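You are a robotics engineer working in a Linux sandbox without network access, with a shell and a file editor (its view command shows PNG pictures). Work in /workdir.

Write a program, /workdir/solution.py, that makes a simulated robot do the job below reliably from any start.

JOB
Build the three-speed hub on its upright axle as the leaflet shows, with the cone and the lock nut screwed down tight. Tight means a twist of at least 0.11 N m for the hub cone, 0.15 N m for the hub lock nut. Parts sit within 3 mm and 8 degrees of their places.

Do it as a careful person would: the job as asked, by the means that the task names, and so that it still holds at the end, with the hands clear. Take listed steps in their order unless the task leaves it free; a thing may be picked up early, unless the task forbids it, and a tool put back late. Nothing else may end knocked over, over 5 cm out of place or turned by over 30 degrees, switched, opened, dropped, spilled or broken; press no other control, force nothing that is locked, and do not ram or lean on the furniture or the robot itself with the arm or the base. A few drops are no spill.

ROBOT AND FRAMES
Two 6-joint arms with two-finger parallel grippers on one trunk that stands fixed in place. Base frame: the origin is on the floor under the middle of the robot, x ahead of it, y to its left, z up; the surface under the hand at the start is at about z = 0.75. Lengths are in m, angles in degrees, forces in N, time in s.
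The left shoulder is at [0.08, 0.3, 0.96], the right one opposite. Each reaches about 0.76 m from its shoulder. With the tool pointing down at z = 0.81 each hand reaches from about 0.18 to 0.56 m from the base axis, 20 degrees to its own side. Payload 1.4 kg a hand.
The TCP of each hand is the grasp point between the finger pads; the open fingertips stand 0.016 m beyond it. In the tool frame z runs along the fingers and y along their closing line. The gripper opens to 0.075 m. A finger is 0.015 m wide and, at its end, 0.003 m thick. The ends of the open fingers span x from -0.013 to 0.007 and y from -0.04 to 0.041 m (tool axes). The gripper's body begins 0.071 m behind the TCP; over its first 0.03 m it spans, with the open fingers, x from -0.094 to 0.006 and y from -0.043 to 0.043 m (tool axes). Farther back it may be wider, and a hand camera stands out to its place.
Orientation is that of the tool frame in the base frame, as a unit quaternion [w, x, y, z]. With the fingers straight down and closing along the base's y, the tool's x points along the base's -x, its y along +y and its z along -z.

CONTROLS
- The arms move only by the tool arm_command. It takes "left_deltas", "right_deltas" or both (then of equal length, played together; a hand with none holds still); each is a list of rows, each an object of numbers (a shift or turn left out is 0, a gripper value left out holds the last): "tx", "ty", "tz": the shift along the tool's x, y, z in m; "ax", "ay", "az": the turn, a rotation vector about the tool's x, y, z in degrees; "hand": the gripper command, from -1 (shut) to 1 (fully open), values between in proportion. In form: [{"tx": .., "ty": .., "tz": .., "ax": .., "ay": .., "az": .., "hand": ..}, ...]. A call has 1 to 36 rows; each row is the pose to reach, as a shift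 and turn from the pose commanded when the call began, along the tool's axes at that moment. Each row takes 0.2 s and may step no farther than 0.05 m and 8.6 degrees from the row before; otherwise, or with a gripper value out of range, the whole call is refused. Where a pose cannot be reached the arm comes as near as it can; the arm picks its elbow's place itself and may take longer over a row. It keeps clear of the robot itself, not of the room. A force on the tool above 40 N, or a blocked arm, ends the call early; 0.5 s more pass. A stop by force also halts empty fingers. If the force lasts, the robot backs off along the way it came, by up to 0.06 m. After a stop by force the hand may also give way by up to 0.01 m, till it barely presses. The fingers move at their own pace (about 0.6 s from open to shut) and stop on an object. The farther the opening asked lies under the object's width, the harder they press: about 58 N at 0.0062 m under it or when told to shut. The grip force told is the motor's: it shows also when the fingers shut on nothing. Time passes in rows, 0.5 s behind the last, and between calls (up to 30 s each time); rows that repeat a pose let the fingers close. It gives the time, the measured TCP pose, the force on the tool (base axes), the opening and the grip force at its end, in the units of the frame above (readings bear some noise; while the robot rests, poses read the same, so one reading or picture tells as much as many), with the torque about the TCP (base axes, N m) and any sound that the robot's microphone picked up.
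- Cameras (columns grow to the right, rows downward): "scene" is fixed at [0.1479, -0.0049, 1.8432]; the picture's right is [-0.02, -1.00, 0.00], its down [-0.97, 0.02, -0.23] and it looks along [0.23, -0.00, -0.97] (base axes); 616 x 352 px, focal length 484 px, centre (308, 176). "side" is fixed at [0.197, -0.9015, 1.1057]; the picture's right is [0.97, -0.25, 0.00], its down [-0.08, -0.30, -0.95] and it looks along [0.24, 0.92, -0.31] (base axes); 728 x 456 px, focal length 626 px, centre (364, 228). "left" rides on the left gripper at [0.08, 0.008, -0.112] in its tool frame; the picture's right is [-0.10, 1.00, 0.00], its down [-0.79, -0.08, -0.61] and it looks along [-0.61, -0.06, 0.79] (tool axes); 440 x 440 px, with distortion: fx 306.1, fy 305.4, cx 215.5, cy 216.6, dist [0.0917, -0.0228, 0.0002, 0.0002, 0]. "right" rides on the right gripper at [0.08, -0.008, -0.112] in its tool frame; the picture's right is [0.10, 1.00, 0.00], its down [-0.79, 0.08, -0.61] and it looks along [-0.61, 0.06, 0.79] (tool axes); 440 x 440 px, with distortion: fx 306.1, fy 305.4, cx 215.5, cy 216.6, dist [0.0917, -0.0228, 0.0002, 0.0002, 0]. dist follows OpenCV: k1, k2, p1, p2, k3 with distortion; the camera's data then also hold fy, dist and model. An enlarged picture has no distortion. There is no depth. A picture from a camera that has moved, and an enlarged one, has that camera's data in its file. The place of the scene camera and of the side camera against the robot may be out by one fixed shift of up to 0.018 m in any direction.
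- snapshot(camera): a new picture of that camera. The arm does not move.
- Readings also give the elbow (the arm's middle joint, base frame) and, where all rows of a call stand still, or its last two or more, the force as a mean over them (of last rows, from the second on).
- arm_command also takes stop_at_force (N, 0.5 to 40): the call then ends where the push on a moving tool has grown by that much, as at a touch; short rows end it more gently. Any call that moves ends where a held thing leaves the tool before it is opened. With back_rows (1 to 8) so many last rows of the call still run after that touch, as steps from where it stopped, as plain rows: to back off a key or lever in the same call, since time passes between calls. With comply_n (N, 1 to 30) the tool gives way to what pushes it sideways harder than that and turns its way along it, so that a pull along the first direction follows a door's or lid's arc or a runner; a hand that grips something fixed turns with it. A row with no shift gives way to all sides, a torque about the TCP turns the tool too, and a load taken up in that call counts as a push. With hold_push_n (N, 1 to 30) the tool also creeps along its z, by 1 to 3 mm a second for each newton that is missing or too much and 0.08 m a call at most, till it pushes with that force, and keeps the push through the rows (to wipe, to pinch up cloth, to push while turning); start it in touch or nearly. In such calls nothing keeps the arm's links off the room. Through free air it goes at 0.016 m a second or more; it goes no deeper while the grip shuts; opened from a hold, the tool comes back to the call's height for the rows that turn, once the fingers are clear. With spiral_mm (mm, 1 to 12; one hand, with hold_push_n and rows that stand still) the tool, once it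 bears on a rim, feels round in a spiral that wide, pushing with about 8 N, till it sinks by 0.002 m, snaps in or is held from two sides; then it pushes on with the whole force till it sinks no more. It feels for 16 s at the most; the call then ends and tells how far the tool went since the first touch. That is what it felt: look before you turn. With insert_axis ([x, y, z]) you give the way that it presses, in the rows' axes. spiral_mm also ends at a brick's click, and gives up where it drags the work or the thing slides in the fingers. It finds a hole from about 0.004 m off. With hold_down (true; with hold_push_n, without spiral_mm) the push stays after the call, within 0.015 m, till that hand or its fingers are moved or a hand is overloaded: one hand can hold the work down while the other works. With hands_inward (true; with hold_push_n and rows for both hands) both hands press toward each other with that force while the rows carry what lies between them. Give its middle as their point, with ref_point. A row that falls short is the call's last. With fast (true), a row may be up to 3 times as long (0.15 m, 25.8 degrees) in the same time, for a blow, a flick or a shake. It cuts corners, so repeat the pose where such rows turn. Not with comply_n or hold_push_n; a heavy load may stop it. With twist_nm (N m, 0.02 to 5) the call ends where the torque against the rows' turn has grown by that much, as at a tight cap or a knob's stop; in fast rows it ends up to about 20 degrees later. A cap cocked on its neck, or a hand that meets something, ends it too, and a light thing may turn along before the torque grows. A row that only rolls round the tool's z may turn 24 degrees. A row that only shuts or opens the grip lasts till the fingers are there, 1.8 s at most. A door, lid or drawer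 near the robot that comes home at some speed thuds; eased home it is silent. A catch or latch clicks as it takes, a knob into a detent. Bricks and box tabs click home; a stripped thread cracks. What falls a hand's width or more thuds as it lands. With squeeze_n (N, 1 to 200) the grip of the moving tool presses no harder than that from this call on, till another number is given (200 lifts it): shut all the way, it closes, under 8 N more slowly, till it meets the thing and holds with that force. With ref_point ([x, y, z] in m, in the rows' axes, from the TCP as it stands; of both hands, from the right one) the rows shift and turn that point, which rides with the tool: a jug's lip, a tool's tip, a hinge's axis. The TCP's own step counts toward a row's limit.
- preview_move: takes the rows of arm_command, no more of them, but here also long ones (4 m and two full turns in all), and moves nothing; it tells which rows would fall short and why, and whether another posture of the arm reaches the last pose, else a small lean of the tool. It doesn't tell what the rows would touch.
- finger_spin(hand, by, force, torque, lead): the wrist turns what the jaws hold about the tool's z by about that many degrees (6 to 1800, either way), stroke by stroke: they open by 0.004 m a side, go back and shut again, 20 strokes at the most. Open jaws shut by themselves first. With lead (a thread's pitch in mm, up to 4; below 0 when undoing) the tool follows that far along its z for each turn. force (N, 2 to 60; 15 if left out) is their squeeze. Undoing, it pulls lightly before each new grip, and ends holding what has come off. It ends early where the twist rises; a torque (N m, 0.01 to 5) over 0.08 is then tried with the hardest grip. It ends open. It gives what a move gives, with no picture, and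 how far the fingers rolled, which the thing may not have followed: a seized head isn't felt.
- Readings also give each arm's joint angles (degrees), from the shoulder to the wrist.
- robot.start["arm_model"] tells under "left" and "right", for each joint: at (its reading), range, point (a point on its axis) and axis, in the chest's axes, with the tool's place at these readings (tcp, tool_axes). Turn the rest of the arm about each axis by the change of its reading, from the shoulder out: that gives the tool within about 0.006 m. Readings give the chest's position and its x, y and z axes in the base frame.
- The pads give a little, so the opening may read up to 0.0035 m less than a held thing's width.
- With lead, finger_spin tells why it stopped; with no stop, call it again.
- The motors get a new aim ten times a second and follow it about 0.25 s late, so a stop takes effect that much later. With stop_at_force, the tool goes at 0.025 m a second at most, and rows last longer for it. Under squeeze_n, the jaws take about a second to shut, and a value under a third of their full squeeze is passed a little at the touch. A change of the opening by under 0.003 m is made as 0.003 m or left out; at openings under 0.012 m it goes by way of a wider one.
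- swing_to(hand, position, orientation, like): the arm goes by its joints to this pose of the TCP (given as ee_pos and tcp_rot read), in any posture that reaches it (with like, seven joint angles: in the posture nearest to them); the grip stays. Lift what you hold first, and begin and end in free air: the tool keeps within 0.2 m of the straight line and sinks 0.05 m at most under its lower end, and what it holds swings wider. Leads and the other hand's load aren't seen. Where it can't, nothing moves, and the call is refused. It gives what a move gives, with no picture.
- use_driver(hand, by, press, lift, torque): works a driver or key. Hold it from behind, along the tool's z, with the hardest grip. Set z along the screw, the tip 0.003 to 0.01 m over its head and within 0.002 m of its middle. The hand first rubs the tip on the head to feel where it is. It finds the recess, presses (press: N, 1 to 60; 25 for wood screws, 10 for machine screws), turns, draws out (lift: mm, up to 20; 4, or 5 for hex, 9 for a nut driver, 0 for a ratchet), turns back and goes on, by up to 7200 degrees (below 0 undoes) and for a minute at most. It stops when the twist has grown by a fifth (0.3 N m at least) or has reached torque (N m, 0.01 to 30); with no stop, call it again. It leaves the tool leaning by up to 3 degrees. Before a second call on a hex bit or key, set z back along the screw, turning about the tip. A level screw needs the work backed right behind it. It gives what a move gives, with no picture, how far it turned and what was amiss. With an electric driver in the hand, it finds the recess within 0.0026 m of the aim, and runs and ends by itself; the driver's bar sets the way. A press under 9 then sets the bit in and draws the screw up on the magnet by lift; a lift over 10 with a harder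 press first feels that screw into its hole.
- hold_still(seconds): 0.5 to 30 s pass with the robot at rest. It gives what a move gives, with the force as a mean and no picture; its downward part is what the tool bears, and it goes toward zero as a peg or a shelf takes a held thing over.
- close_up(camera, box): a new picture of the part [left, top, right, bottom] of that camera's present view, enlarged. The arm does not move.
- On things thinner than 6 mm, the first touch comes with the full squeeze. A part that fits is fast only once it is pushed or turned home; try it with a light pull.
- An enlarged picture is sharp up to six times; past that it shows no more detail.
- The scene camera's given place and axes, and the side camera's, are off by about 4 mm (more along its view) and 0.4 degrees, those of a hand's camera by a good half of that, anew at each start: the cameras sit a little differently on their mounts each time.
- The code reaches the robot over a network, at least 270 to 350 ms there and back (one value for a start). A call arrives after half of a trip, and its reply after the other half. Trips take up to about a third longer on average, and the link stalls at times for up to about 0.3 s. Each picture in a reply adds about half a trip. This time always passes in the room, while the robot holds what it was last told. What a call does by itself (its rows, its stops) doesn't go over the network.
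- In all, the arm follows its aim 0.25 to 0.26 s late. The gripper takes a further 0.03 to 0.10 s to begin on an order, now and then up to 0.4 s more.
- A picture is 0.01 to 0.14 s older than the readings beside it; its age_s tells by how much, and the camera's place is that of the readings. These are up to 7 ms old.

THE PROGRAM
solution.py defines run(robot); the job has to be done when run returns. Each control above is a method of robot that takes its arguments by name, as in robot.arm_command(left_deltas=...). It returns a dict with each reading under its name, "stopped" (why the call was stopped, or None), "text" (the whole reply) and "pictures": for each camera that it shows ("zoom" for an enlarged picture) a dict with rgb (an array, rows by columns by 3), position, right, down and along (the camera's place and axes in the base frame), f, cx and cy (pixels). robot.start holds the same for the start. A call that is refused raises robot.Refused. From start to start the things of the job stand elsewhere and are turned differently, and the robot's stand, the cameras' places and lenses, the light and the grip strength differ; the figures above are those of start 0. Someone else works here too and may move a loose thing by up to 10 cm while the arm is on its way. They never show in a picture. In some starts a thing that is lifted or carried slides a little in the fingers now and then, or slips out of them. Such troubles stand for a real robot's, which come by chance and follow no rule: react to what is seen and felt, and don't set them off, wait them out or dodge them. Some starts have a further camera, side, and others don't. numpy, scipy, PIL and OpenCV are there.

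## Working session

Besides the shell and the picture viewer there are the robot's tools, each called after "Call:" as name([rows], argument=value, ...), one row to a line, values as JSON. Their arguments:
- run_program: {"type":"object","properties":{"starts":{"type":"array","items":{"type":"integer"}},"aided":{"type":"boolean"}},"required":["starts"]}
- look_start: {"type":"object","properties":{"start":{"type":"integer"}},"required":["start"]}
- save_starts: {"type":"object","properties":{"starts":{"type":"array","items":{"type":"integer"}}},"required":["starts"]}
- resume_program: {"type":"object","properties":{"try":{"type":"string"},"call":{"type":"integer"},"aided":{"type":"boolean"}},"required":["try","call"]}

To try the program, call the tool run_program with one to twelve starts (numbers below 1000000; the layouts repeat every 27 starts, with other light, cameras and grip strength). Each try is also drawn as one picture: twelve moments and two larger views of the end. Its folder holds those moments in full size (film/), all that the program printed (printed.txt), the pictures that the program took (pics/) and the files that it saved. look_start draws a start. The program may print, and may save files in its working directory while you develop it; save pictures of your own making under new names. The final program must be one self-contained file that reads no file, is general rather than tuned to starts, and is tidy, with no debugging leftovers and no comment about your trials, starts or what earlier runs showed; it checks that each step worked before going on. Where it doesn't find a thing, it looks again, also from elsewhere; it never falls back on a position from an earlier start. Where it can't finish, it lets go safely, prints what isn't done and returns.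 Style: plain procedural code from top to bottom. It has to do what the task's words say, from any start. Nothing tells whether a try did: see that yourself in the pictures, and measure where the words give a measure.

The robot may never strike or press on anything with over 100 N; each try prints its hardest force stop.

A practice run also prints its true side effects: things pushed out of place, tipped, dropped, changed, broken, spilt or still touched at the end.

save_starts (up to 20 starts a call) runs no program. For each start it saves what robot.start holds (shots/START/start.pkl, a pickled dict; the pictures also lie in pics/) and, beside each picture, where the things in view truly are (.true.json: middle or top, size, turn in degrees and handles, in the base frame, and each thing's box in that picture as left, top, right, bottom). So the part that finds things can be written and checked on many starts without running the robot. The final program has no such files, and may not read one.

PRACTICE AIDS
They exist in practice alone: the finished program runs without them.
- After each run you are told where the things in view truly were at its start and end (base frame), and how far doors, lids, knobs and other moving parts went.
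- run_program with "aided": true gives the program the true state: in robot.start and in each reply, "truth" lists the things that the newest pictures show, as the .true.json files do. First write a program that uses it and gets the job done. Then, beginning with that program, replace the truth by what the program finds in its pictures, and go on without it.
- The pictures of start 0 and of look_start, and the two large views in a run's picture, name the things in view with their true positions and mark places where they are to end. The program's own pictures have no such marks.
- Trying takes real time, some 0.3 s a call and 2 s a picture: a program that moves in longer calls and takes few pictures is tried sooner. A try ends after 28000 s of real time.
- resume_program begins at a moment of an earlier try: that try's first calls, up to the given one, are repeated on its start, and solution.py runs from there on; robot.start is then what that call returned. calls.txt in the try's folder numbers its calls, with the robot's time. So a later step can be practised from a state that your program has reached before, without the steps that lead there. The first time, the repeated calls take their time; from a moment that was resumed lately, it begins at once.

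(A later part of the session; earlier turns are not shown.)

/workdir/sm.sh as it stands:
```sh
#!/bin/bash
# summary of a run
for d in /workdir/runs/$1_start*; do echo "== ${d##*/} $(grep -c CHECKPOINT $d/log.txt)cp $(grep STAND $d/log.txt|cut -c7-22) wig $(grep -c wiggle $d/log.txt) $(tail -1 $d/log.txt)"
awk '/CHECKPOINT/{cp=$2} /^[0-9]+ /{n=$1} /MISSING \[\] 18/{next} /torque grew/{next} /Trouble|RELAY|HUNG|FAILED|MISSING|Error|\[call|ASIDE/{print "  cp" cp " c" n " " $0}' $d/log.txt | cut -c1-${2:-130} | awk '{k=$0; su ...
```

Call:
run_program(starts=[37,11,12,13,14,15,16,17,18,19,20,21])

```text
start 37: the program ran to its end; ended at 2042 s after 1360 calls; force stops 0; side effects: none; picture: runs/030_start37/film.png
truly, at the start (base frame, m): large hub ball cage middle [0.371, -0.053, 0.753], turned -68.0 degrees; sprocket driver middle [0.428, 0.392, 0.762], turned -82.0 degrees; brass ball ring middle [0.414, 0.264, 0.756], turned 134.0 degrees; red clutch spring middle [0.387, 0.127, 0.754], turned 57.0 degrees; sliding clutch middle [0.335, 0.336, 0.754], turned 147.0 degrees; planet carrier middle [0.265, 0.177, 0.764], turned -46.0 degrees; toothed gear ring middle [0.3, -0.011, 0.771], turned -78.0 degrees; pawl plate middle [0.546, -0.047, 0.759], turned -135.0 degrees; hub shell middle [0.371, -0.374, 0.792], turned 172.0 degrees; small hub ball cage middle [0.44, 0.061, 0.753], turned 2.0 degrees; green axle spacer middle [0.393, -0.16, 0.754], turned 78.0 degrees; planet gear middle [0.536, 0.057, 0.756], turned 104.0 degrees; planet gear middle [0.446, 0.102, 0.756], turned 29.0 degrees; planet gear middle [0.245, 0.059, 0.756], turned 138.0 degrees; blue pawl middle [0.276, -0.19, 0.755], turned -5.0 degrees; blue pawl middle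 [0.365, -0.221, 0.755], turned 89.0 degrees
truly, at the end (base frame, m): large hub ball cage middle [0.445, -0.005, 0.782], turned -90.0 degrees; sprocket driver middle [0.445, -0.005, 0.793], turned -115.0 degrees; brass ball ring middle [0.445, -0.005, 0.795], turned 128.0 degrees; red clutch spring middle [0.445, -0.005, 0.81], turned 71.0 degrees; sliding clutch middle [0.445, -0.005, 0.819], turned 119.0 degrees; planet carrier middle [0.445, -0.005, 0.836], turned 10.0 degrees; toothed gear ring middle [0.445, -0.005, 0.822], turned -36.0 degrees; pawl plate middle [0.446, -0.005, 0.851], turned 11.0 degrees; hub shell middle [0.445, -0.005, 0.835], turned -154.0 degrees; small hub ball cage middle [0.445, -0.005, 0.876], turned 20.0 degrees; green axle spacer middle [0.446, -0.005, 0.895], turned 76.0 degrees; planet gear middle [0.459, -0.01, 0.837], turned -69.0 degrees; planet gear middle [0.443, 0.009, 0.837], turned -33.0 degrees; planet gear middle [0.434, -0.014, 0.837], turned 93.0 degrees; blue pawl middle [0.432, -0.013, 0.855], turned -171.0 degrees; blue pawl middle [0.459, 0.003, 0.855], turned 13.0 degrees

start 11: the program ran to its end; ended at 1123 s after 804 calls; force stops 0; side effects: none; picture: runs/030_start11/film.png
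truly, at the start (base frame, m): large hub ball cage middle [0.463, -0.236, 0.753], turned 37.0 degrees; sprocket driver middle [0.401, -0.052, 0.762], turned -86.0 degrees; brass ball ring middle [0.619, 0.203, 0.756], turned -27.0 degrees; sliding clutch middle [0.401, 0.078, 0.754], turned -118.0 degrees; planet carrier middle [0.34, 0.183, 0.764], turned -55.0 degrees; toothed gear ring middle [0.533, -0.295, 0.771], turned 1.0 degrees; pawl plate middle [0.452, 0.21, 0.759], turned -24.0 degrees; hub shell middle [0.491, -0.393, 0.792], turned 167.0 degrees; small hub ball cage middle [0.354, -0.314, 0.753], turned 150.0 degrees; green axle spacer middle [0.591, 0.049, 0.754], turned -141.0 degrees; planet gear middle [0.337, -0.238, 0.756], turned 172.0 degrees; planet gear middle [0.375, 0.306, 0.756], turned -27.0 degrees; planet gear middle [0.46, 0.296, 0.756], turned -134.0 degrees; blue pawl middle [0.458, -0.089, 0.755], turned -100.0 degrees; blue pawl middle [0.54, 0.056, 0.755], turned -88.0 degrees; hub cone middle [0.287, -0.055, 0.755], turned -170.0 degrees
truly, at the end (base frame, m): large hub ball cage middle [0.495, -0.005, 0.782], turned 52.0 degrees; sprocket driver middle [0.495, -0.005, 0.793], turned -93.0 degrees; brass ball ring middle [0.495, -0.004, 0.795], turned -78.0 degrees; red clutch spring middle [0.495, -0.005, 0.81], turned -171.0 degrees; sliding clutch middle [0.495, -0.005, 0.819], turned -125.0 degrees; planet carrier middle [0.495, -0.005, 0.836], turned -123.0 degrees; toothed gear ring middle [0.533, -0.295, 0.771], turned 1.0 degrees; pawl plate middle [0.452, 0.21, 0.759], turned -24.0 degrees; hub shell middle [0.491, -0.393, 0.792], turned 167.0 degrees; small hub ball cage middle [0.354, -0.314, 0.753], turned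 150.0 degrees; green axle spacer middle [0.591, 0.049, 0.754], turned -141.0 degrees; planet gear middle [0.482, -0.012, 0.837], turned 172.0 degrees; planet gear middle [0.496, 0.009, 0.837], turned -117.0 degrees; blue pawl middle [0.458, -0.089, 0.755], turned -100.0 degrees; blue pawl middle [0.54, 0.056, 0.755], turned -88.0 degrees; hub cone middle [0.287, -0.055, 0.755], turned -170.0 degrees

start 12: the program ran to its end; ended at 2622 s after 1679 calls; force stops 0; side effects: none; picture: runs/030_start12/film.png
truly, at the start (base frame, m): large hub ball cage middle [0.332, 0.053, 0.753], turned 111.0 degrees; sprocket driver middle [0.294, -0.015, 0.762], turned 5.0 degrees; brass ball ring middle [0.252, 0.181, 0.756], turned 127.0 degrees; red clutch spring middle [0.42, 0.404, 0.754], turned 103.0 degrees; sliding clutch middle [0.264, 0.3, 0.754], turned 85.0 degrees; planet carrier middle [0.434, -0.039, 0.764], turned 91.0 degrees; toothed gear ring middle [0.376, -0.132, 0.771], turned 16.0 degrees; pawl plate middle [0.547, 0.219, 0.759], turned -21.0 degrees; hub shell middle [0.273, -0.255, 0.792], turned 178.0 degrees; small hub ball cage middle [0.376, 0.068, 0.753], turned -172.0 degrees; planet gear middle [0.38, 0.129, 0.756], turned 99.0 degrees; blue pawl middle [0.517, -0.08, 0.755], turned 21.0 degrees; blue pawl middle [0.478, -0.361, 0.755], turned -62.0 degrees; hub cone middle [0.406, -0.206, 0.755], turned -144.0 degrees; hub lock nut middle [0.498, -0.171, 0.754], turned 178.0 degrees; hub leaflet middle [0.745, 0.08, 0.883], turned -82.0 degrees
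truly, at the end (base frame, m): sprocket driver middle [0.445, 0.095, 0.793], turned -21.0 degrees; red clutch spring middle [0.445, 0.095, 0.81], turned 90.0 degrees; sliding clutch middle [0.445, 0.095, 0.819], turned 36.0 degrees; planet carrier middle [0.445, 0.095, 0.836], turned 165.0 degrees; toothed gear ring middle [0.445, 0.094, 0.822], turned 12.0 degrees; pawl plate middle [0.446, 0.094, 0.851], turned 165.0 degrees; hub shell middle [0.445, 0.095, 0.835], turned -148.0 degrees; small hub ball cage middle [0.445, 0.095, 0.876], turned -169.0 degrees; green axle spacer middle [0.445, 0.094, 0.895], turned 35.0 degrees; planet gear middle [0.459, 0.098, 0.837], turned 110.0 degrees; hub cone middle [0.445, 0.095, 0.886], turned -143.0 degrees; hub lock nut middle [0.445, 0.095, 0.903], turned 147.0 degrees

start 13: the program ran to its end; ended at 5151 s after 3510 calls; force stops 0; side effects: none; picture: runs/030_start13/film.png
truly, at the start (base frame, m): large hub ball cage middle [0.28, 0.127, 0.753], turned 50.0 degrees; sprocket driver middle [0.473, 0.281, 0.762], turned 93.0 degrees; brass ball ring middle [0.628, 0.334, 0.756], turned -153.0 degrees; red clutch spring middle [0.414, 0.104, 0.754], turned 58.0 degrees; sliding clutch middle [0.352, 0.288, 0.754], turned -142.0 degrees; planet carrier middle [0.557, 0.127, 0.764], turned 84.0 degrees; toothed gear ring middle [0.438, -0.195, 0.771], turned -10.0 degrees; pawl plate middle [0.3, -0.005, 0.759], turned 135.0 degrees; hub shell middle [0.272, -0.138, 0.792], turned 94.0 degrees; small hub ball cage middle [0.556, 0.04, 0.753], turned 53.0 degrees; green axle spacer middle [0.426, -0.083, 0.754], turned 11.0 degrees; planet gear middle [0.504, 0.033, 0.756], turned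 -8.0 degrees; planet gear middle [0.46, -0.137, 0.756], turned -144.0 degrees; planet gear middle [0.423, 0.063, 0.756], turned -78.0 degrees; blue pawl middle [0.35, 0.107, 0.755], turned -41.0 degrees; blue pawl middle [0.338, -0.134, 0.755], turned 94.0 degrees
truly, at the end (base frame, m): large hub ball cage middle [0.445, -0.005, 0.782], turned 3.0 degrees; sprocket driver middle [0.445, -0.005, 0.793], turned 74.0 degrees; brass ball ring middle [0.445, -0.005, 0.795], turned -171.0 degrees; red clutch spring middle [0.445, -0.005, 0.81], turned 80.0 degrees; sliding clutch middle [0.445, -0.005, 0.819], turned -156.0 degrees; planet carrier middle [0.445, -0.005, 0.836], turned 133.0 degrees; toothed gear ring middle [0.445, -0.005, 0.822], turned -4.0 degrees; pawl plate middle [0.445, -0.005, 0.851], turned 13.0 degrees; hub shell middle [0.445, -0.005, 0.835], turned 71.0 degrees; small hub ball cage middle [0.445, -0.005, 0.876], turned 64.0 degrees; green axle spacer middle [0.426, -0.083, 0.754], turned 11.0 degrees; planet gear middle [0.441, 0.009, 0.837], turned -34.0 degrees; planet gear middle [0.458, -0.009, 0.837], turned 170.0 degrees; blue pawl middle [0.431, -0.014, 0.855], turned -168.0 degrees; blue pawl middle [0.458, 0.003, 0.855], turned 13.0 degrees; hub cone middle [0.445, -0.005, 0.886], turned -20.0 degrees

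start 14: the program ran to its end; ended at 1813 s after 1263 calls; force stops 0; side effects: none; picture: runs/030_start14/film.png
truly, at the start (base frame, m): large hub ball cage middle [0.584, 0.028, 0.753], turned -162.0 degrees; sprocket driver middle [0.533, 0.26, 0.762], turned 148.0 degrees; brass ball ring middle [0.541, 0.157, 0.756], turned 127.0 degrees; red clutch spring middle [0.393, 0.12, 0.754], turned -100.0 degrees; sliding clutch middle [0.433, 0.231, 0.754], turned 8.0 degrees; planet carrier middle [0.494, 0.388, 0.764], turned -142.0 degrees; toothed gear ring middle [0.362, -0.157, 0.771], turned -145.0 degrees; pawl plate middle [0.511, -0.186, 0.759], turned 121.0 degrees; hub shell middle [0.695, -0.235, 0.792], turned -102.0 degrees; small hub ball cage middle [0.608, -0.234, 0.753], turned -164.0 degrees; green axle spacer middle [0.546, -0.024, 0.754], turned -176.0 degrees; planet gear middle [0.432, 0.385, 0.756], turned -160.0 degrees; planet gear middle [0.273, -0.005, 0.756], turned 23.0 degrees; planet gear middle [0.381, 0.163, 0.756], turned 2.0 degrees; blue pawl middle [0.466, -0.066, 0.755], turned 30.0 degrees; blue pawl middle [0.383, -0.091, 0.755], turned 100.0 degrees
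truly, at the end (base frame, m): large hub ball cage middle [0.495, 0.045, 0.782], turned -126.0 degrees; sprocket driver middle [0.495, 0.045, 0.793], turned 132.0 degrees; brass ball ring middle [0.495, 0.045, 0.795], turned 126.0 degrees; red clutch spring middle [0.495, 0.045, 0.81], turned -78.0 degrees; sliding clutch middle [0.495, 0.045, 0.819], turned 19.0 degrees; toothed gear ring middle [0.495, 0.044, 0.822], turned -150.0 degrees; pawl plate middle [0.495, 0.045, 0.851], turned -30.0 degrees; hub shell middle [0.495, 0.045, 0.835], turned -82.0 degrees; small hub ball cage middle [0.495, 0.045, 0.876], turned -148.0 degrees; green axle spacer middle [0.546, -0.024, 0.754], turned -176.0 degrees; planet gear middle [0.501, 0.033, 0.837], turned -151.0 degrees; planet gear middle [0.48, 0.046, 0.837], turned 17.0 degrees; blue pawl middle [0.478, 0.048, 0.855], turned 148.0 degrees; blue pawl middle [0.511, 0.042, 0.855], turned -31.0 degrees; hub cone middle [0.495, 0.045, 0.89], turned 135.0 degrees; hub lock nut middle [0.351, -0.029, 0.754], turned 141.0 degrees

start 15: the program ran to its end; ended at 972 s after 657 calls; force stops 0; side effects: none; picture: runs/030_start15/film.png
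truly, at the start (base frame, m): large hub ball cage middle [0.401, 0.252, 0.753], turned 78.0 degrees; sprocket driver middle [0.525, 0.262, 0.762], turned -45.0 degrees; brass ball ring middle [0.482, 0.412, 0.756], turned -78.0 degrees; red clutch spring middle [0.557, -0.055, 0.754], turned -97.0 degrees; sliding clutch middle [0.441, 0.189, 0.754], turned 161.0 degrees; planet carrier middle [0.26, 0.028, 0.764], turned -176.0 degrees; toothed gear ring middle [0.435, -0.161, 0.771], turned -44.0 degrees; pawl plate middle [0.417, -0.236, 0.759], turned -72.0 degrees; hub shell middle [0.262, -0.071, 0.792], turned 85.0 degrees; small hub ball cage middle [0.494, 0.141, 0.753], turned 75.0 degrees; green axle spacer middle [0.314, 0.073, 0.754], turned 107.0 degrees; planet gear middle [0.348, -0.089, 0.756], turned 98.0 degrees; planet gear middle [0.294, 0.272, 0.756], turned 112.0 degrees; planet gear middle [0.389, 0.136, 0.756], turned -5.0 degrees; blue pawl middle [0.497, -0.236, 0.755], turned -5.0 degrees; blue pawl middle [0.568, 0.046, 0.755], turned 31.0 degrees
truly, at the end (base frame, m): large hub ball cage middle [0.445, 0.045, 0.782], turned 76.0 degrees; sprocket driver middle [0.445, 0.045, 0.793], turned -58.0 degrees; brass ball ring middle [0.445, 0.045, 0.795], turned -101.0 degrees; red clutch spring middle [0.445, 0.045, 0.81], turned -93.0 degrees; sliding clutch middle [0.445, 0.045, 0.819], turned -176.0 degrees; planet carrier middle [0.445, 0.045, 0.836], turned -46.0 degrees; toothed gear ring middle [0.435, -0.161, 0.771], turned -44.0 degrees; pawl plate middle [0.417, -0.236, 0.759], turned -72.0 degrees; hub shell middle [0.262, -0.071, 0.792], turned 85.0 degrees; small hub ball cage middle [0.494, 0.141, 0.753], turned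 75.0 degrees; green axle spacer middle [0.314, 0.073, 0.754], turned 107.0 degrees; planet gear middle [0.348, -0.089, 0.756], turned 98.0 degrees; planet gear middle [0.431, 0.049, 0.837], turned 148.0 degrees; planet gear middle [0.448, 0.031, 0.837], turned 48.0 degrees; blue pawl middle [0.497, -0.236, 0.755], turned -5.0 degrees; blue pawl middle [0.568, 0.046, 0.755], turned 31.0 degrees

start 16: the program ran to its end; ended at 1699 s after 1150 calls; force stops 0; side effects: none; picture: runs/030_start16/film.png
truly, at the start (base frame, m): large hub ball cage middle [0.478, 0.412, 0.753], turned -156.0 degrees; sprocket driver middle [0.615, 0.176, 0.762], turned -51.0 degrees; brass ball ring middle [0.575, 0.348, 0.756], turned 111.0 degrees; red clutch spring middle [0.403, -0.107, 0.754], turned 5.0 degrees; sliding clutch middle [0.535, 0.158, 0.754], turned 160.0 degrees; planet carrier middle [0.591, -0.119, 0.764], turned -124.0 degrees; toothed gear ring middle [0.555, -0.013, 0.771], turned -69.0 degrees; pawl plate middle [0.626, -0.306, 0.759], turned 175.0 degrees; hub shell middle [0.348, -0.185, 0.792], turned -6.0 degrees; small hub ball cage middle [0.584, -0.232, 0.753], turned 138.0 degrees; green axle spacer middle [0.291, 0.018, 0.754], turned 156.0 degrees; planet gear middle [0.342, 0.005, 0.756], turned 156.0 degrees; planet gear middle [0.423, 0.123, 0.756], turned -80.0 degrees; planet gear middle [0.402, 0.324, 0.756], turned -153.0 degrees; blue pawl middle [0.538, -0.262, 0.755], turned 169.0 degrees; hub cone middle [0.385, 0.156, 0.755], turned -172.0 degrees
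truly, at the end (base frame, m): large hub ball cage middle [0.495, 0.045, 0.782], turned 160.0 degrees; sprocket driver middle [0.495, 0.045, 0.793], turned -59.0 degrees; brass ball ring middle [0.494, 0.045, 0.795], turned 104.0 degrees; red clutch spring middle [0.495, 0.045, 0.81], turned 5.0 degrees; sliding clutch middle [0.495, 0.045, 0.819], turned 143.0 degrees; planet carrier middle [0.495, 0.045, 0.836], turned 114.0 degrees; toothed gear ring middle [0.495, 0.045, 0.822], turned -70.0 degrees; pawl plate middle [0.425, -0.01, 0.759], turned -91.0 degrees; hub shell middle [0.348, -0.185, 0.792], turned -6.0 degrees; small hub ball cage middle [0.584, -0.232, 0.753], turned 138.0 degrees; green axle spacer middle [0.291, 0.018, 0.754], turned 156.0 degrees; planet gear middle [0.496, 0.059, 0.837], turned 10.0 degrees; planet gear middle [0.482, 0.039, 0.837], turned -106.0 degrees; planet gear middle [0.506, 0.036, 0.837], turned -16.0 degrees; blue pawl middle [0.598, 0.105, 0.755], turned -88.0 degrees; blue pawl middle [0.538, -0.262, 0.755], turned 169.0 degrees

start 17: the program ran to its end; ended at 2420 s after 1549 calls; force stops 0; side effects: none; picture: runs/030_start17/film.png
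truly, at the start (base frame, m): large hub ball cage middle [0.357, -0.014, 0.753], turned 100.0 degrees; sprocket driver middle [0.485, 0.12, 0.762], turned 82.0 degrees; brass ball ring middle [0.494, 0.225, 0.756], turned 113.0 degrees; red clutch spring middle [0.394, 0.197, 0.754], turned 53.0 degrees; sliding clutch middle [0.421, 0.263, 0.754], turned -8.0 degrees; planet carrier middle [0.295, 0.071, 0.764], turned -57.0 degrees; toothed gear ring middle [0.42, -0.208, 0.771], turned -92.0 degrees; pawl plate middle [0.338, -0.087, 0.759], turned 66.0 degrees; hub shell middle [0.342, -0.309, 0.792], turned 178.0 degrees; small hub ball cage middle [0.452, -0.318, 0.753], turned 57.0 degrees; green axle spacer middle [0.236, -0.042, 0.754], turned -34.0 degrees; planet gear middle [0.568, -0.124, 0.756], turned 91.0 degrees; planet gear middle [0.384, 0.406, 0.756], turned 42.0 degrees; planet gear middle [0.576, 0.011, 0.756], turned -161.0 degrees; blue pawl middle [0.635, -0.32, 0.755], turned -147.0 degrees; blue pawl middle [0.275, 0.006, 0.755], turned -135.0 degrees
truly, at the end (base frame, m): large hub ball cage middle [0.445, -0.005, 0.782], turned 78.0 degrees; sprocket driver middle [0.445, -0.005, 0.793], turned 81.0 degrees; brass ball ring middle [0.445, -0.005, 0.795], turned 94.0 degrees; red clutch spring middle [0.445, -0.005, 0.81], turned 54.0 degrees; sliding clutch middle [0.445, -0.005, 0.819], turned -8.0 degrees; planet carrier middle [0.445, -0.005, 0.836], turned 13.0 degrees; toothed gear ring middle [0.445, -0.005, 0.822], turned -81.0 degrees; pawl plate middle [0.445, -0.006, 0.851], turned 13.0 degrees; hub shell middle [0.445, -0.005, 0.835], turned -172.0 degrees; small hub ball cage middle [0.445, -0.005, 0.876], turned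 77.0 degrees; green axle spacer middle [0.445, -0.006, 0.895], turned 56.0 degrees; planet gear middle [0.435, -0.015, 0.837], turned 71.0 degrees; blue pawl middle [0.458, 0.003, 0.855], turned 13.0 degrees; blue pawl middle [0.43, -0.014, 0.855], turned -168.0 degrees; hub cone middle [0.445, -0.005, 0.886], turned -156.0 degrees; hub lock nut middle [0.445, -0.005, 0.903], turned 97.0 degrees

start 18: the program ran to its end; ended at 986 s after 624 calls; force stops 1, the hardest at 40 N; side effects: none; picture: runs/030_start18/film.png
truly, at the start (base frame, m): large hub ball cage middle [0.608, 0.103, 0.753], turned 44.0 degrees; sprocket driver middle [0.575, 0.323, 0.762], turned -20.0 degrees; brass ball ring middle [0.463, 0.412, 0.756], turned -146.0 degrees; red clutch spring middle [0.344, 0.193, 0.754], turned -179.0 degrees; sliding clutch middle [0.494, 0.241, 0.754], turned 46.0 degrees; planet carrier middle [0.685, 0.387, 0.764], turned 128.0 degrees; toothed gear ring middle [0.409, 0.137, 0.771], turned 145.0 degrees; pawl plate middle [0.387, 0.275, 0.759], turned -159.0 degrees; hub shell middle [0.433, -0.222, 0.792], turned 77.0 degrees; small hub ball cage middle [0.525, -0.029, 0.753], turned 9.0 degrees; green axle spacer middle [0.599, -0.21, 0.754], turned 161.0 degrees; planet gear middle [0.618, 0.253, 0.756], turned -144.0 degrees; planet gear middle [0.448, 0.077, 0.756], turned 84.0 degrees; blue pawl middle [0.563, -0.051, 0.755], turned -60.0 degrees; blue pawl middle [0.435, -0.06, 0.755], turned -65.0 degrees; hub cone middle [0.526, 0.167, 0.755], turned -84.0 degrees
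truly, at the end (base frame, m): large hub ball cage middle [0.495, 0.095, 0.782], turned 70.0 degrees; sprocket driver middle [0.495, 0.095, 0.793], turned -31.0 degrees; brass ball ring middle [0.494, 0.095, 0.795], turned 135.0 degrees; red clutch spring middle [0.495, 0.095, 0.81], turned 71.0 degrees; sliding clutch middle [0.494, 0.241, 0.754], turned 46.0 degrees; planet carrier middle [0.685, 0.387, 0.764], turned 128.0 degrees; toothed gear ring middle [0.409, 0.137, 0.771], turned 145.0 degrees; pawl plate middle [0.387, 0.275, 0.759], turned -159.0 degrees; hub shell middle [0.433, -0.222, 0.792], turned 77.0 degrees; small hub ball cage middle [0.525, -0.029, 0.753], turned 9.0 degrees; green axle spacer middle [0.599, -0.21, 0.754], turned 161.0 degrees; planet gear middle [0.618, 0.253, 0.756], turned -144.0 degrees; planet gear middle [0.448, 0.077, 0.756], turned 84.0 degrees; blue pawl middle [0.563, -0.051, 0.755], turned -60.0 degrees; blue pawl middle [0.435, -0.06, 0.755], turned -65.0 degrees; hub cone middle [0.526, 0.167, 0.755], turned -84.0 degrees

start 19: the program ran to its end; ended at 1447 s after 960 calls; force stops 0; side effects: none; picture: runs/030_start19/film.png
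truly, at the start (base frame, m): large hub ball cage middle [0.279, 0.044, 0.753], turned -15.0 degrees; sprocket driver middle [0.446, 0.224, 0.762], turned -44.0 degrees; brass ball ring middle [0.464, 0.388, 0.756], turned -19.0 degrees; red clutch spring middle [0.622, -0.049, 0.754], turned 4.0 degrees; sliding clutch middle [0.589, 0.123, 0.754], turned 92.0 degrees; planet carrier middle [0.63, 0.042, 0.764], turned 8.0 degrees; toothed gear ring middle [0.406, -0.135, 0.771], turned -180.0 degrees; pawl plate middle [0.492, -0.179, 0.759], turned 71.0 degrees; hub shell middle [0.505, -0.091, 0.793], turned -36.0 degrees; small hub ball cage middle [0.412, -0.288, 0.753], turned 151.0 degrees; green axle spacer middle [0.626, -0.215, 0.754], turned 152.0 degrees; planet gear middle [0.356, -0.175, 0.756], turned 151.0 degrees; planet gear middle [0.355, -0.062, 0.756], turned -125.0 degrees; planet gear middle [0.557, 0.052, 0.756], turned 135.0 degrees; blue pawl middle [0.315, -0.333, 0.755], turned 70.0 degrees; hub cone middle [0.551, -0.32, 0.755], turned -25.0 degrees
truly, at the end (base frame, m): sprocket driver middle [0.495, -0.005, 0.793], turned -64.0 degrees; brass ball ring middle [0.496, -0.005, 0.795], turned -87.0 degrees; red clutch spring middle [0.495, -0.005, 0.81], turned 36.0 degrees; sliding clutch middle [0.495, -0.005, 0.819], turned 105.0 degrees; planet carrier middle [0.495, -0.005, 0.836], turned 141.0 degrees; toothed gear ring middle [0.495, -0.005, 0.822], turned 172.0 degrees; pawl plate middle [0.495, -0.005, 0.851], turned 20.0 degrees; hub shell middle [0.505, -0.091, 0.793], turned -36.0 degrees; small hub ball cage middle [0.412, -0.288, 0.753], turned 151.0 degrees; green axle spacer middle [0.626, -0.215, 0.754], turned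 152.0 degrees; planet gear middle [0.509, -0.007, 0.837], turned -77.0 degrees; planet gear middle [0.487, -0.016, 0.837], turned -19.0 degrees; planet gear middle [0.49, 0.008, 0.837], turned 88.0 degrees; blue pawl middle [0.482, -0.016, 0.855], turned -161.0 degrees; blue pawl middle [0.315, -0.333, 0.755], turned 70.0 degrees; hub cone middle [0.551, -0.32, 0.755], turned -25.0 degrees

start 20: the program ran to its end; ended at 2373 s after 1524 calls; force stops 0; side effects: none; picture: runs/030_start20/film.png
truly, at the start (base frame, m): large hub ball cage middle [0.342, 0.313, 0.753], turned -101.0 degrees; sprocket driver middle [0.302, -0.049, 0.762], turned 14.0 degrees; brass ball ring middle [0.442, 0.249, 0.756], turned 169.0 degrees; red clutch spring middle [0.384, -0.105, 0.754], turned -150.0 degrees; sliding clutch middle [0.391, 0.023, 0.754], turned -26.0 degrees; planet carrier middle [0.573, 0.347, 0.764], turned -72.0 degrees; toothed gear ring middle [0.283, 0.04, 0.771], turned 138.0 degrees; pawl plate middle [0.421, -0.305, 0.759], turned 48.0 degrees; hub shell middle [0.56, -0.386, 0.792], turned 118.0 degrees; small hub ball cage middle [0.463, -0.077, 0.753], turned 20.0 degrees; green axle spacer middle [0.518, -0.121, 0.754], turned 115.0 degrees; planet gear middle [0.392, 0.131, 0.756], turned 48.0 degrees; planet gear middle [0.248, 0.154, 0.756], turned -143.0 degrees; blue pawl middle [0.432, 0.167, 0.755], turned 76.0 degrees; blue pawl middle [0.467, -0.15, 0.755], turned 148.0 degrees; hub lock nut middle [0.363, -0.319, 0.754], turned -149.0 degrees
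truly, at the end (base frame, m): large hub ball cage middle [0.445, -0.005, 0.782], turned -118.0 degrees; sprocket driver middle [0.445, -0.005, 0.793], turned -28.0 degrees; brass ball ring middle [0.445, -0.005, 0.795], turned 150.0 degrees; red clutch spring middle [0.445, -0.005, 0.81], turned -160.0 degrees; sliding clutch middle [0.445, -0.005, 0.819], turned 21.0 degrees; planet carrier middle [0.445, -0.005, 0.836], turned 154.0 degrees; toothed gear ring middle [0.445, -0.005, 0.822], turned 94.0 degrees; pawl plate middle [0.445, -0.005, 0.851], turned 156.0 degrees; hub shell middle [0.445, -0.005, 0.835], turned 143.0 degrees; small hub ball cage middle [0.445, -0.005, 0.876], turned -58.0 degrees; green axle spacer middle [0.446, -0.005, 0.895], turned 111.0 degrees; planet gear middle [0.459, -0.004, 0.837], turned -97.0 degrees; planet gear middle [0.437, 0.007, 0.837], turned 82.0 degrees; blue pawl middle [0.429, -0.003, 0.855], turned 155.0 degrees; hub cone middle [0.445, -0.005, 0.886], turned 166.0 degrees; hub lock nut middle [0.445, -0.005, 0.903], turned -159.0 degrees

start 21: the program ran to its end; ended at 1594 s after 1170 calls; force stops 0; side effects: none; picture: runs/030_start21/film.png
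truly, at the start (base frame, m): large hub ball cage middle [0.372, 0.281, 0.753], turned -174.0 degrees; sprocket driver middle [0.455, -0.041, 0.762], turned -85.0 degrees; brass ball ring middle [0.483, 0.526, 0.756], turned -15.0 degrees; red clutch spring middle [0.514, 0.109, 0.754], turned 60.0 degrees; sliding clutch middle [0.505, 0.406, 0.754], turned -121.0 degrees; planet carrier middle [0.445, 0.171, 0.764], turned -3.0 degrees; toothed gear ring middle [0.257, -0.173, 0.771], turned -115.0 degrees; pawl plate middle [0.367, 0.21, 0.759], turned 175.0 degrees; hub shell middle [0.552, -0.169, 0.792], turned 6.0 degrees; small hub ball cage middle [0.365, -0.158, 0.753], turned -39.0 degrees; green axle spacer middle [0.446, -0.173, 0.754], turned -59.0 degrees; planet gear middle [0.403, 0.459, 0.756], turned 4.0 degrees; planet gear middle [0.541, 0.454, 0.756], turned 106.0 degrees; planet gear middle [0.458, 0.271, 0.756], turned 68.0 degrees; blue pawl middle [0.555, 0.142, 0.755], turned 101.0 degrees; blue pawl middle [0.41, 0.266, 0.755], turned -9.0 degrees
truly, at the end (base frame, m): sprocket driver middle [0.445, 0.095, 0.793], turned -94.0 degrees; brass ball ring middle [0.445, 0.095, 0.795], turned -82.0 degrees; red clutch spring middle [0.445, 0.095, 0.81], turned 139.0 degrees; sliding clutch middle [0.445, 0.095, 0.819], turned -179.0 degrees; planet carrier middle [0.445, 0.095, 0.836], turned -74.0 degrees; toothed gear ring middle [0.444, 0.095, 0.822], turned -169.0 degrees; pawl plate middle [0.445, 0.095, 0.851], turned 166.0 degrees; hub shell middle [0.552, -0.169, 0.792], turned 6.0 degrees; small hub ball cage middle [0.365, -0.158, 0.753], turned -39.0 degrees; green axle spacer middle [0.446, -0.173, 0.754], turned -59.0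 degrees; planet gear middle [0.459, 0.098, 0.837], turned 163.0 degrees; planet gear middle [0.435, 0.104, 0.837], turned 38.0 degrees; blue pawl middle [0.429, 0.093, 0.855], turned 166.0 degrees; blue pawl middle [0.484, -0.044, 0.755], turned -70.0 degrees; hub cone middle [0.253, 0.038, 0.755], turned 46.0 degrees; hub lock nut middle [0.383, -0.045, 0.754], turned 164.0 degrees
```

```bash
cd /workdir && sed -i 's/grep STAND $d\/log.txt|cut -c7-22/grep -o "STAND.*" $d\/log.txt|cut -c7-22/; s/Trouble|RELAY|HUNG/Trouble|Not done|RELAY|HUNG/' sm.sh && ./sm.sh 030 125 11
```

```text
== 030_start11 9cp [497.03 -7.43] wig 1 calls 804 wall 1023 in calls 856 cpu 98
  cp2 c257 Trouble: the brass ball ring was missed by the fingers.
     x1
  cp2 c382 Trouble: the brass ball ring does not sit right in the fingers.
  cp8 c708 Trouble: the right arm has no clear way.
     x13
  cp8 c801 Not done: planet gear, gear ring, pawl plate, blue pawl, blue pawl, hub shell, small ball cage, hub cone, green sp
== 030_start12 19cp [449.1 88.15] wig 25 calls 1679 wall 3273 in calls 3077 cpu 129
  cp11 c792 792 1111 RELAY blue pawl right 20 0 4.0 [356.32 -35.53] None
  cp12 c887 887 1257 RELAY blue pawl right 20 270 4.0 [365.02 -33.2] None
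  cp13 c1145 Trouble: the hub shell does not go on.
  cp13 c1159 Trouble: the hub shell is not where it lay.
== 030_start13 16cp [450.54 -8.59] wig 6 calls 3510 wall 4080 in calls 3807 cpu 206
  cp1 c186    [call 188 arm_command] stopped=stopped in row 4 (left hand): the held thing left the tool; the commanded pose i
  cp1 c186 Trouble: the sprocket driver slipped out of the fingers.
  cp10 c703 Trouble: the pawl plate lies otherwise than thought.
  cp11 c792 792 1071 RELAY blue pawl right -20 180 4.0 [338.65 16.44] None
  cp11 c824 Trouble: the left arm has no clear way.
  cp12 c874 874 1183 RELAY blue pawl left 20 270 4.0 [336.32 7.74] None
  cp12 c952 Trouble: the blue pawl was missed by the fingers.
  cp12 c953    [call 955 arm_command] stopped=stopped in row 4 (right hand): the arm was blocked; the commanded pose is now t
  cp15 c1376 Trouble: the hub cone does not come tight.
     x2
  cp15 c1851 Trouble: the fingers missed the hub cone.
== 030_start14 16cp [489.46 42.42] wig 5 calls 1263 wall 1868 in calls 1677 cpu 124
  cp6 c482 Trouble: the planet gear is not on the hub.
  cp11 c777 Trouble: the blue pawl is not where it lay.
  cp12 c856 856 1192 RELAY blue pawl right 20 270 4.0 [363.68 58.74] None
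  cp15 c1102 Trouble: the left arm has no clear way.
     x12
  cp15 c1258 Not done: hub cone, green spacer, lock nut.
== 030_start15 9cp [447.98 33.8] wig 4 calls 657 wall 870 in calls 709 cpu 93
  cp8 c561 Trouble: the right arm has no clear way.
     x13
  cp8 c654 Not done: planet gear, gear ring, pawl plate, blue pawl, blue pawl, hub shell, small ball cage, hub cone, green sp
== 030_start16 11cp [500.29 60.97] wig 7 calls 1150 wall 1554 in calls 1365 cpu 124
  cp2 c236    [call 238 arm_command] stopped=stopped in row 4 (left hand): the held thing left the tool; the commanded pose i
  cp2 c236 Trouble: the brass ball ring slipped out of the fingers.
  cp3 c455    [call 456 arm_command] stopped=stopped in row 7 (left hand): the arm was blocked; the commanded pose is now the
  cp3 c455 Trouble: the left hand met something.
  cp3 c547 Trouble: the red spring can't be lined up.
  cp5 c703 Trouble: the planet carrier does not sit right in the fingers.
  cp10 c1069 Trouble: the pawl plate does not sit right in the fingers.
  cp10 c1078 Trouble: the hands can't get clear.
     x13
  cp10 c1145    [call 1146 arm_command] stopped=None ['heard: thud']
  cp10 c1147 Not done: pawl plate, blue pawl, blue pawl, hub shell, small ball cage, hub cone, green spacer, lock nut.
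== 030_start17 19cp [436.71 -4.69] wig 3 calls 1549 wall 2236 in calls 2045 cpu 122
  cp7 c494 Trouble: the planet gear is not where it lay.
  cp9 c629    [call 631 arm_command] stopped=stopped in row 4 (right hand): the held thing left the tool; the commanded pose 
  cp9 c629 Trouble: the gear ring slipped out of the fingers.
  cp12 c864 864 1240 RELAY blue pawl right 10 90 4.0 [316.32 -1.02] None
  cp15 c1086    [call 1087 arm_command] stopped=stopped in row 4 (left hand): the held thing left the tool; the commanded pos
  cp15 c1086 Trouble: the hub cone slipped out of the fingers.
  cp15 c1094 1094 1589 RELAY hub cone left 45 260 4.0 [320. 15.31] 5.59
== 030_start18 4cp [489.44 106.64] wig 10 calls 624 wall 838 in calls 704 cpu 69
  cp1 c212    [call 214 arm_command] stopped=stopped in row 2 (left hand): the force on the tool passed its limit at 40 N (th
  cp2 c270 Trouble: the brass ball ring does not sit right in the fingers.
  cp3 c439    [call 440 arm_command] stopped=stopped in row 6 (left hand): the held thing left the tool; the commanded pose i
  cp3 c439 Trouble: the red spring slipped out of the fingers.
  cp3 c562 Trouble: no red spring is to be seen.
     x12
  cp3 c622 Not done: red spring, sliding clutch, planet carrier, planet gear, planet gear, planet gear, gear ring, pawl plate
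== 030_start19 13cp [489.64 0.38] wig 7 calls 960 wall 1425 in calls 1236 cpu 118
  cp2 c278 Trouble: the brass ball ring does not sit right in the fingers.
  cp12 c864 Trouble: the right arm has no clear way.
     x13
  cp12 c957 Not done: blue pawl, hub shell, small ball cage, hub cone, green spacer, lock nut.
== 030_start20 19cp [445.39 -15.7] wig 0 calls 1524 wall 2316 in calls 2135 cpu 116
  cp2 c221    [call 222 arm_command] stopped=stopped in row 4 (left hand): the held thing left the tool; the commanded pose i
  cp2 c221 Trouble: the brass ball ring slipped out of the fingers.
  cp2 c241 Trouble: the brass ball ring was missed by the fingers.
  cp14 c1064 1064 1515 HUNG small ball cage 2.08
  cp14 c1083 Trouble: the fingers missed the small ball cage.
  cp15 c1098 1098 1563 RELAY hub cone left 50 260 4.0 [320. 4.3] 6.13
== 030_start21 13cp [438.44 108.] wig 8 calls 1170 wall 1450 in calls 1274 cpu 103
  cp6 c477 Trouble: the planet gear is not on the hub.
  cp12 c769 769 1100 RELAY blue pawl left 20 270 4.0 [476.32 -35.68] None
  cp12 c798 798 1146 RELAY blue pawl right 20 0 4.0 [475.5 -34.6] 10.73
  cp12 c832 832 1192 RELAY blue pawl right 25 0 4.0 [475.5 -34.6] None
  cp12 c856 856 1221 RELAY blue pawl right 10 0 4.0 [475.5 -34.6] None
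  cp12 c885 885 1255 RELAY blue pawl right 30 0 4.0 [475.5 -34.6] None
  cp12 c913 913 1288 RELAY blue pawl right 20 0 4.0 [475.5 -34.6] None
  cp12 c938 938 1318 RELAY blue pawl right 35 0 4.0 [475.5 -34.6] None
  cp12 c969 969 1354 RELAY blue pawl right 25 0 4.0 [475.5 -34.6] None
  cp12 c1001 1001 1390 RELAY blue pawl right 40 0 4.0 [475.5 -34.6] None
  cp12 c1027 1027 1421 RELAY blue pawl right 10 0 4.0 [475.5 -34.6] None
== 030_start37 19cp [441.85 -4.73] wig 4 calls 1360 wall 2056 in calls 1882 cpu 110
  cp12 c789 789 1062 RELAY blue pawl right 20 0 4.0 [316.32 -8.4] None
  cp14 c959 959 1297 RELAY small ball cage left 35 270 4.0 [320. -4.73] 5.79
```

```bash
cd /workdir && for s in 11 15 14 19; do echo "== $s"; grep -B7 -m1 "no clear way" runs/030_start$s/log.txt | cut -c1-170; grep -A3 -m1 "no clear way" runs/030_start$s/log.txt | tail -3| cut -c1-170; done
```

```text
== 11
700 944 lower 83.44 [-0.1 -0.6 84.3 0.8] [0.4 -0.6 81.5 -0.2]
705 952 anchor right stand 0.78 [-0.04 -0.34 -0.97 -0.08 0.13 -0.07]
706 952 hub planet gear [-13. -6.72 80.13 0.57 27.14] [0.15 -0.47 -0.38] [0.72 0.79]
707 952 hub planet gear [-12.19 -6.83 79.35 0.6 26.59] [0.12 0.07 -0.24] [0.58 0.77]
CHECKPOINT 8 call 707 t 951.6
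707 952 WAY planet gear left 40 330 4.0 -25.12 4.38
708 952 hub planet carrier [-0.12 -0.71 72.3 0.33 -3.7] [0.46 0.39 -0.54] [0.69 0.75]
Trouble: the right arm has no clear way.
713 965 WAY planet gear left 40 330 4.0 -25.12 4.36
716 969 anchor right stand 0.77 [-0.21 0.59 -0.4 -0.01 0.1 0.02]
717 969 hub planet carrier [-0.07 -0.71 72.25 0.28 -3.47] [0.44 0.35 -0.45] [0.7 0.71]
== 15
553 785 lower 80.1 [-0. -0.1 83.8 2.4] [0.4 0.2 79.7 1.]
558 792 anchor left stand 0.84 [0.11 0.48 -0.81 0.1 0.12 0.05]
559 792 hub planet gear [-13.75 4.21 79.4 0.68 52.34] [-0.02 0.2 -0.13] [0.64 0.81]
560 792 hub planet gear [-14.12 4.19 79.79 0.65 53.17] [0.19 -0.16 -0.12] [0.67 0.84]
CHECKPOINT 8 call 560 t 792.4
560 792 WAY planet gear right 40 70 4.0 20.7 5.13
561 792 hub planet carrier [-0.72 0.23 72.21 0.5 -167.24] [0.48 -0.36 -0.44] [0.72 0.79]
Trouble: the right arm has no clear way.
566 807 WAY planet gear right 40 70 4.0 20.7 5.11
569 812 anchor left stand 0.82 [-0.76 -0.54 -0.59 0.13 0.11 -0.13]
570 812 hub planet carrier [-0.58 0.17 72.11 0.44 -167.19] [0.45 -0.35 -0.29] [0.72 0.81]
== 14
1088 1535 wiggle 3.0 149.13 [2.1, 2.2, 1.0]
1088 1535 lower 155.9
1094 1541 lower 130 [0.2 -0.1 141.6 1.7] [0.3 0.3 134.7 3.2] [0.7 0. 134.2 6.3] [0.3 0. 133.2 6.2] [0.3 -0.1 133.1 6.6] [0.6 0.1 132.9 11.6]
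1100 1550 anchor right stand 0.83 [0.33 -0.45 -0.56 -0.02 0.09 -0.05]
1101 1550 hub hub cone [-0.02 -0.02 133.8 0.84 28.94] [-0.07 -0.02 -0.1] [0.66 0.6]
1102 1550 hub hub cone [-0.1 -0.01 133.76 0.44 28.94] [0.13 -0.19 -0.28] [0.69 0.51]
1102 1550 swing left 25 -105.95 44.05
Trouble: the left arm has no clear way.
1110 1566 anchor right stand 0.83 [-0.34 0.47 -0.35 -0.02 0.05 0.03]
1113 1571 anchor left stand 0.82 [-0.24 -0.8 -0.87 0.06 0.06 -0.07]
1114 1571 hub hub cone [-0.14 0.09 133.84 0.59 28.94] [-0.04 0. -0.37] [0.66 0.54]
== 19
857 1260 adrift right False [-1.2 -0.88 -6.42 -0.49 0.6 0.02]
861 1266 anchor right stand 0.8 [0.27 -0.65 -0.5 -0.02 0.08 -0.08]
862 1266 hub blue pawl [-14.41 -5.53 99.79 0.32 -62.82] [-0.37 -0.41 -0.21] [0.79 0.76]
863 1266 hub blue pawl [-13.95 -5.83 99.43 0.51 -63.39] [0.02 0.08 -0.09] [0.79 0.67]
CHECKPOINT 12 call 863 t 1265.7
863 1266 WAY blue pawl right 30 90 4.0 24.99 6.49
864 1266 hub pawl plate [-0.41 0.08 92.07 0.23 20.71] [-0.47 -0.32 -0.13] [0.65 0.76]
Trouble: the right arm has no clear way.
869 1280 WAY blue pawl right 30 90 4.0 24.99 6.48
872 1285 anchor left stand 0.82 [-0.45 -0.79 -0.59 0.03 0.06 -0.17]
873 1285 hub pawl plate [-0.33 0.03 92.07 0.24 20.49] [-0.19 0.11 -0.13] [0.66 0.73]
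```

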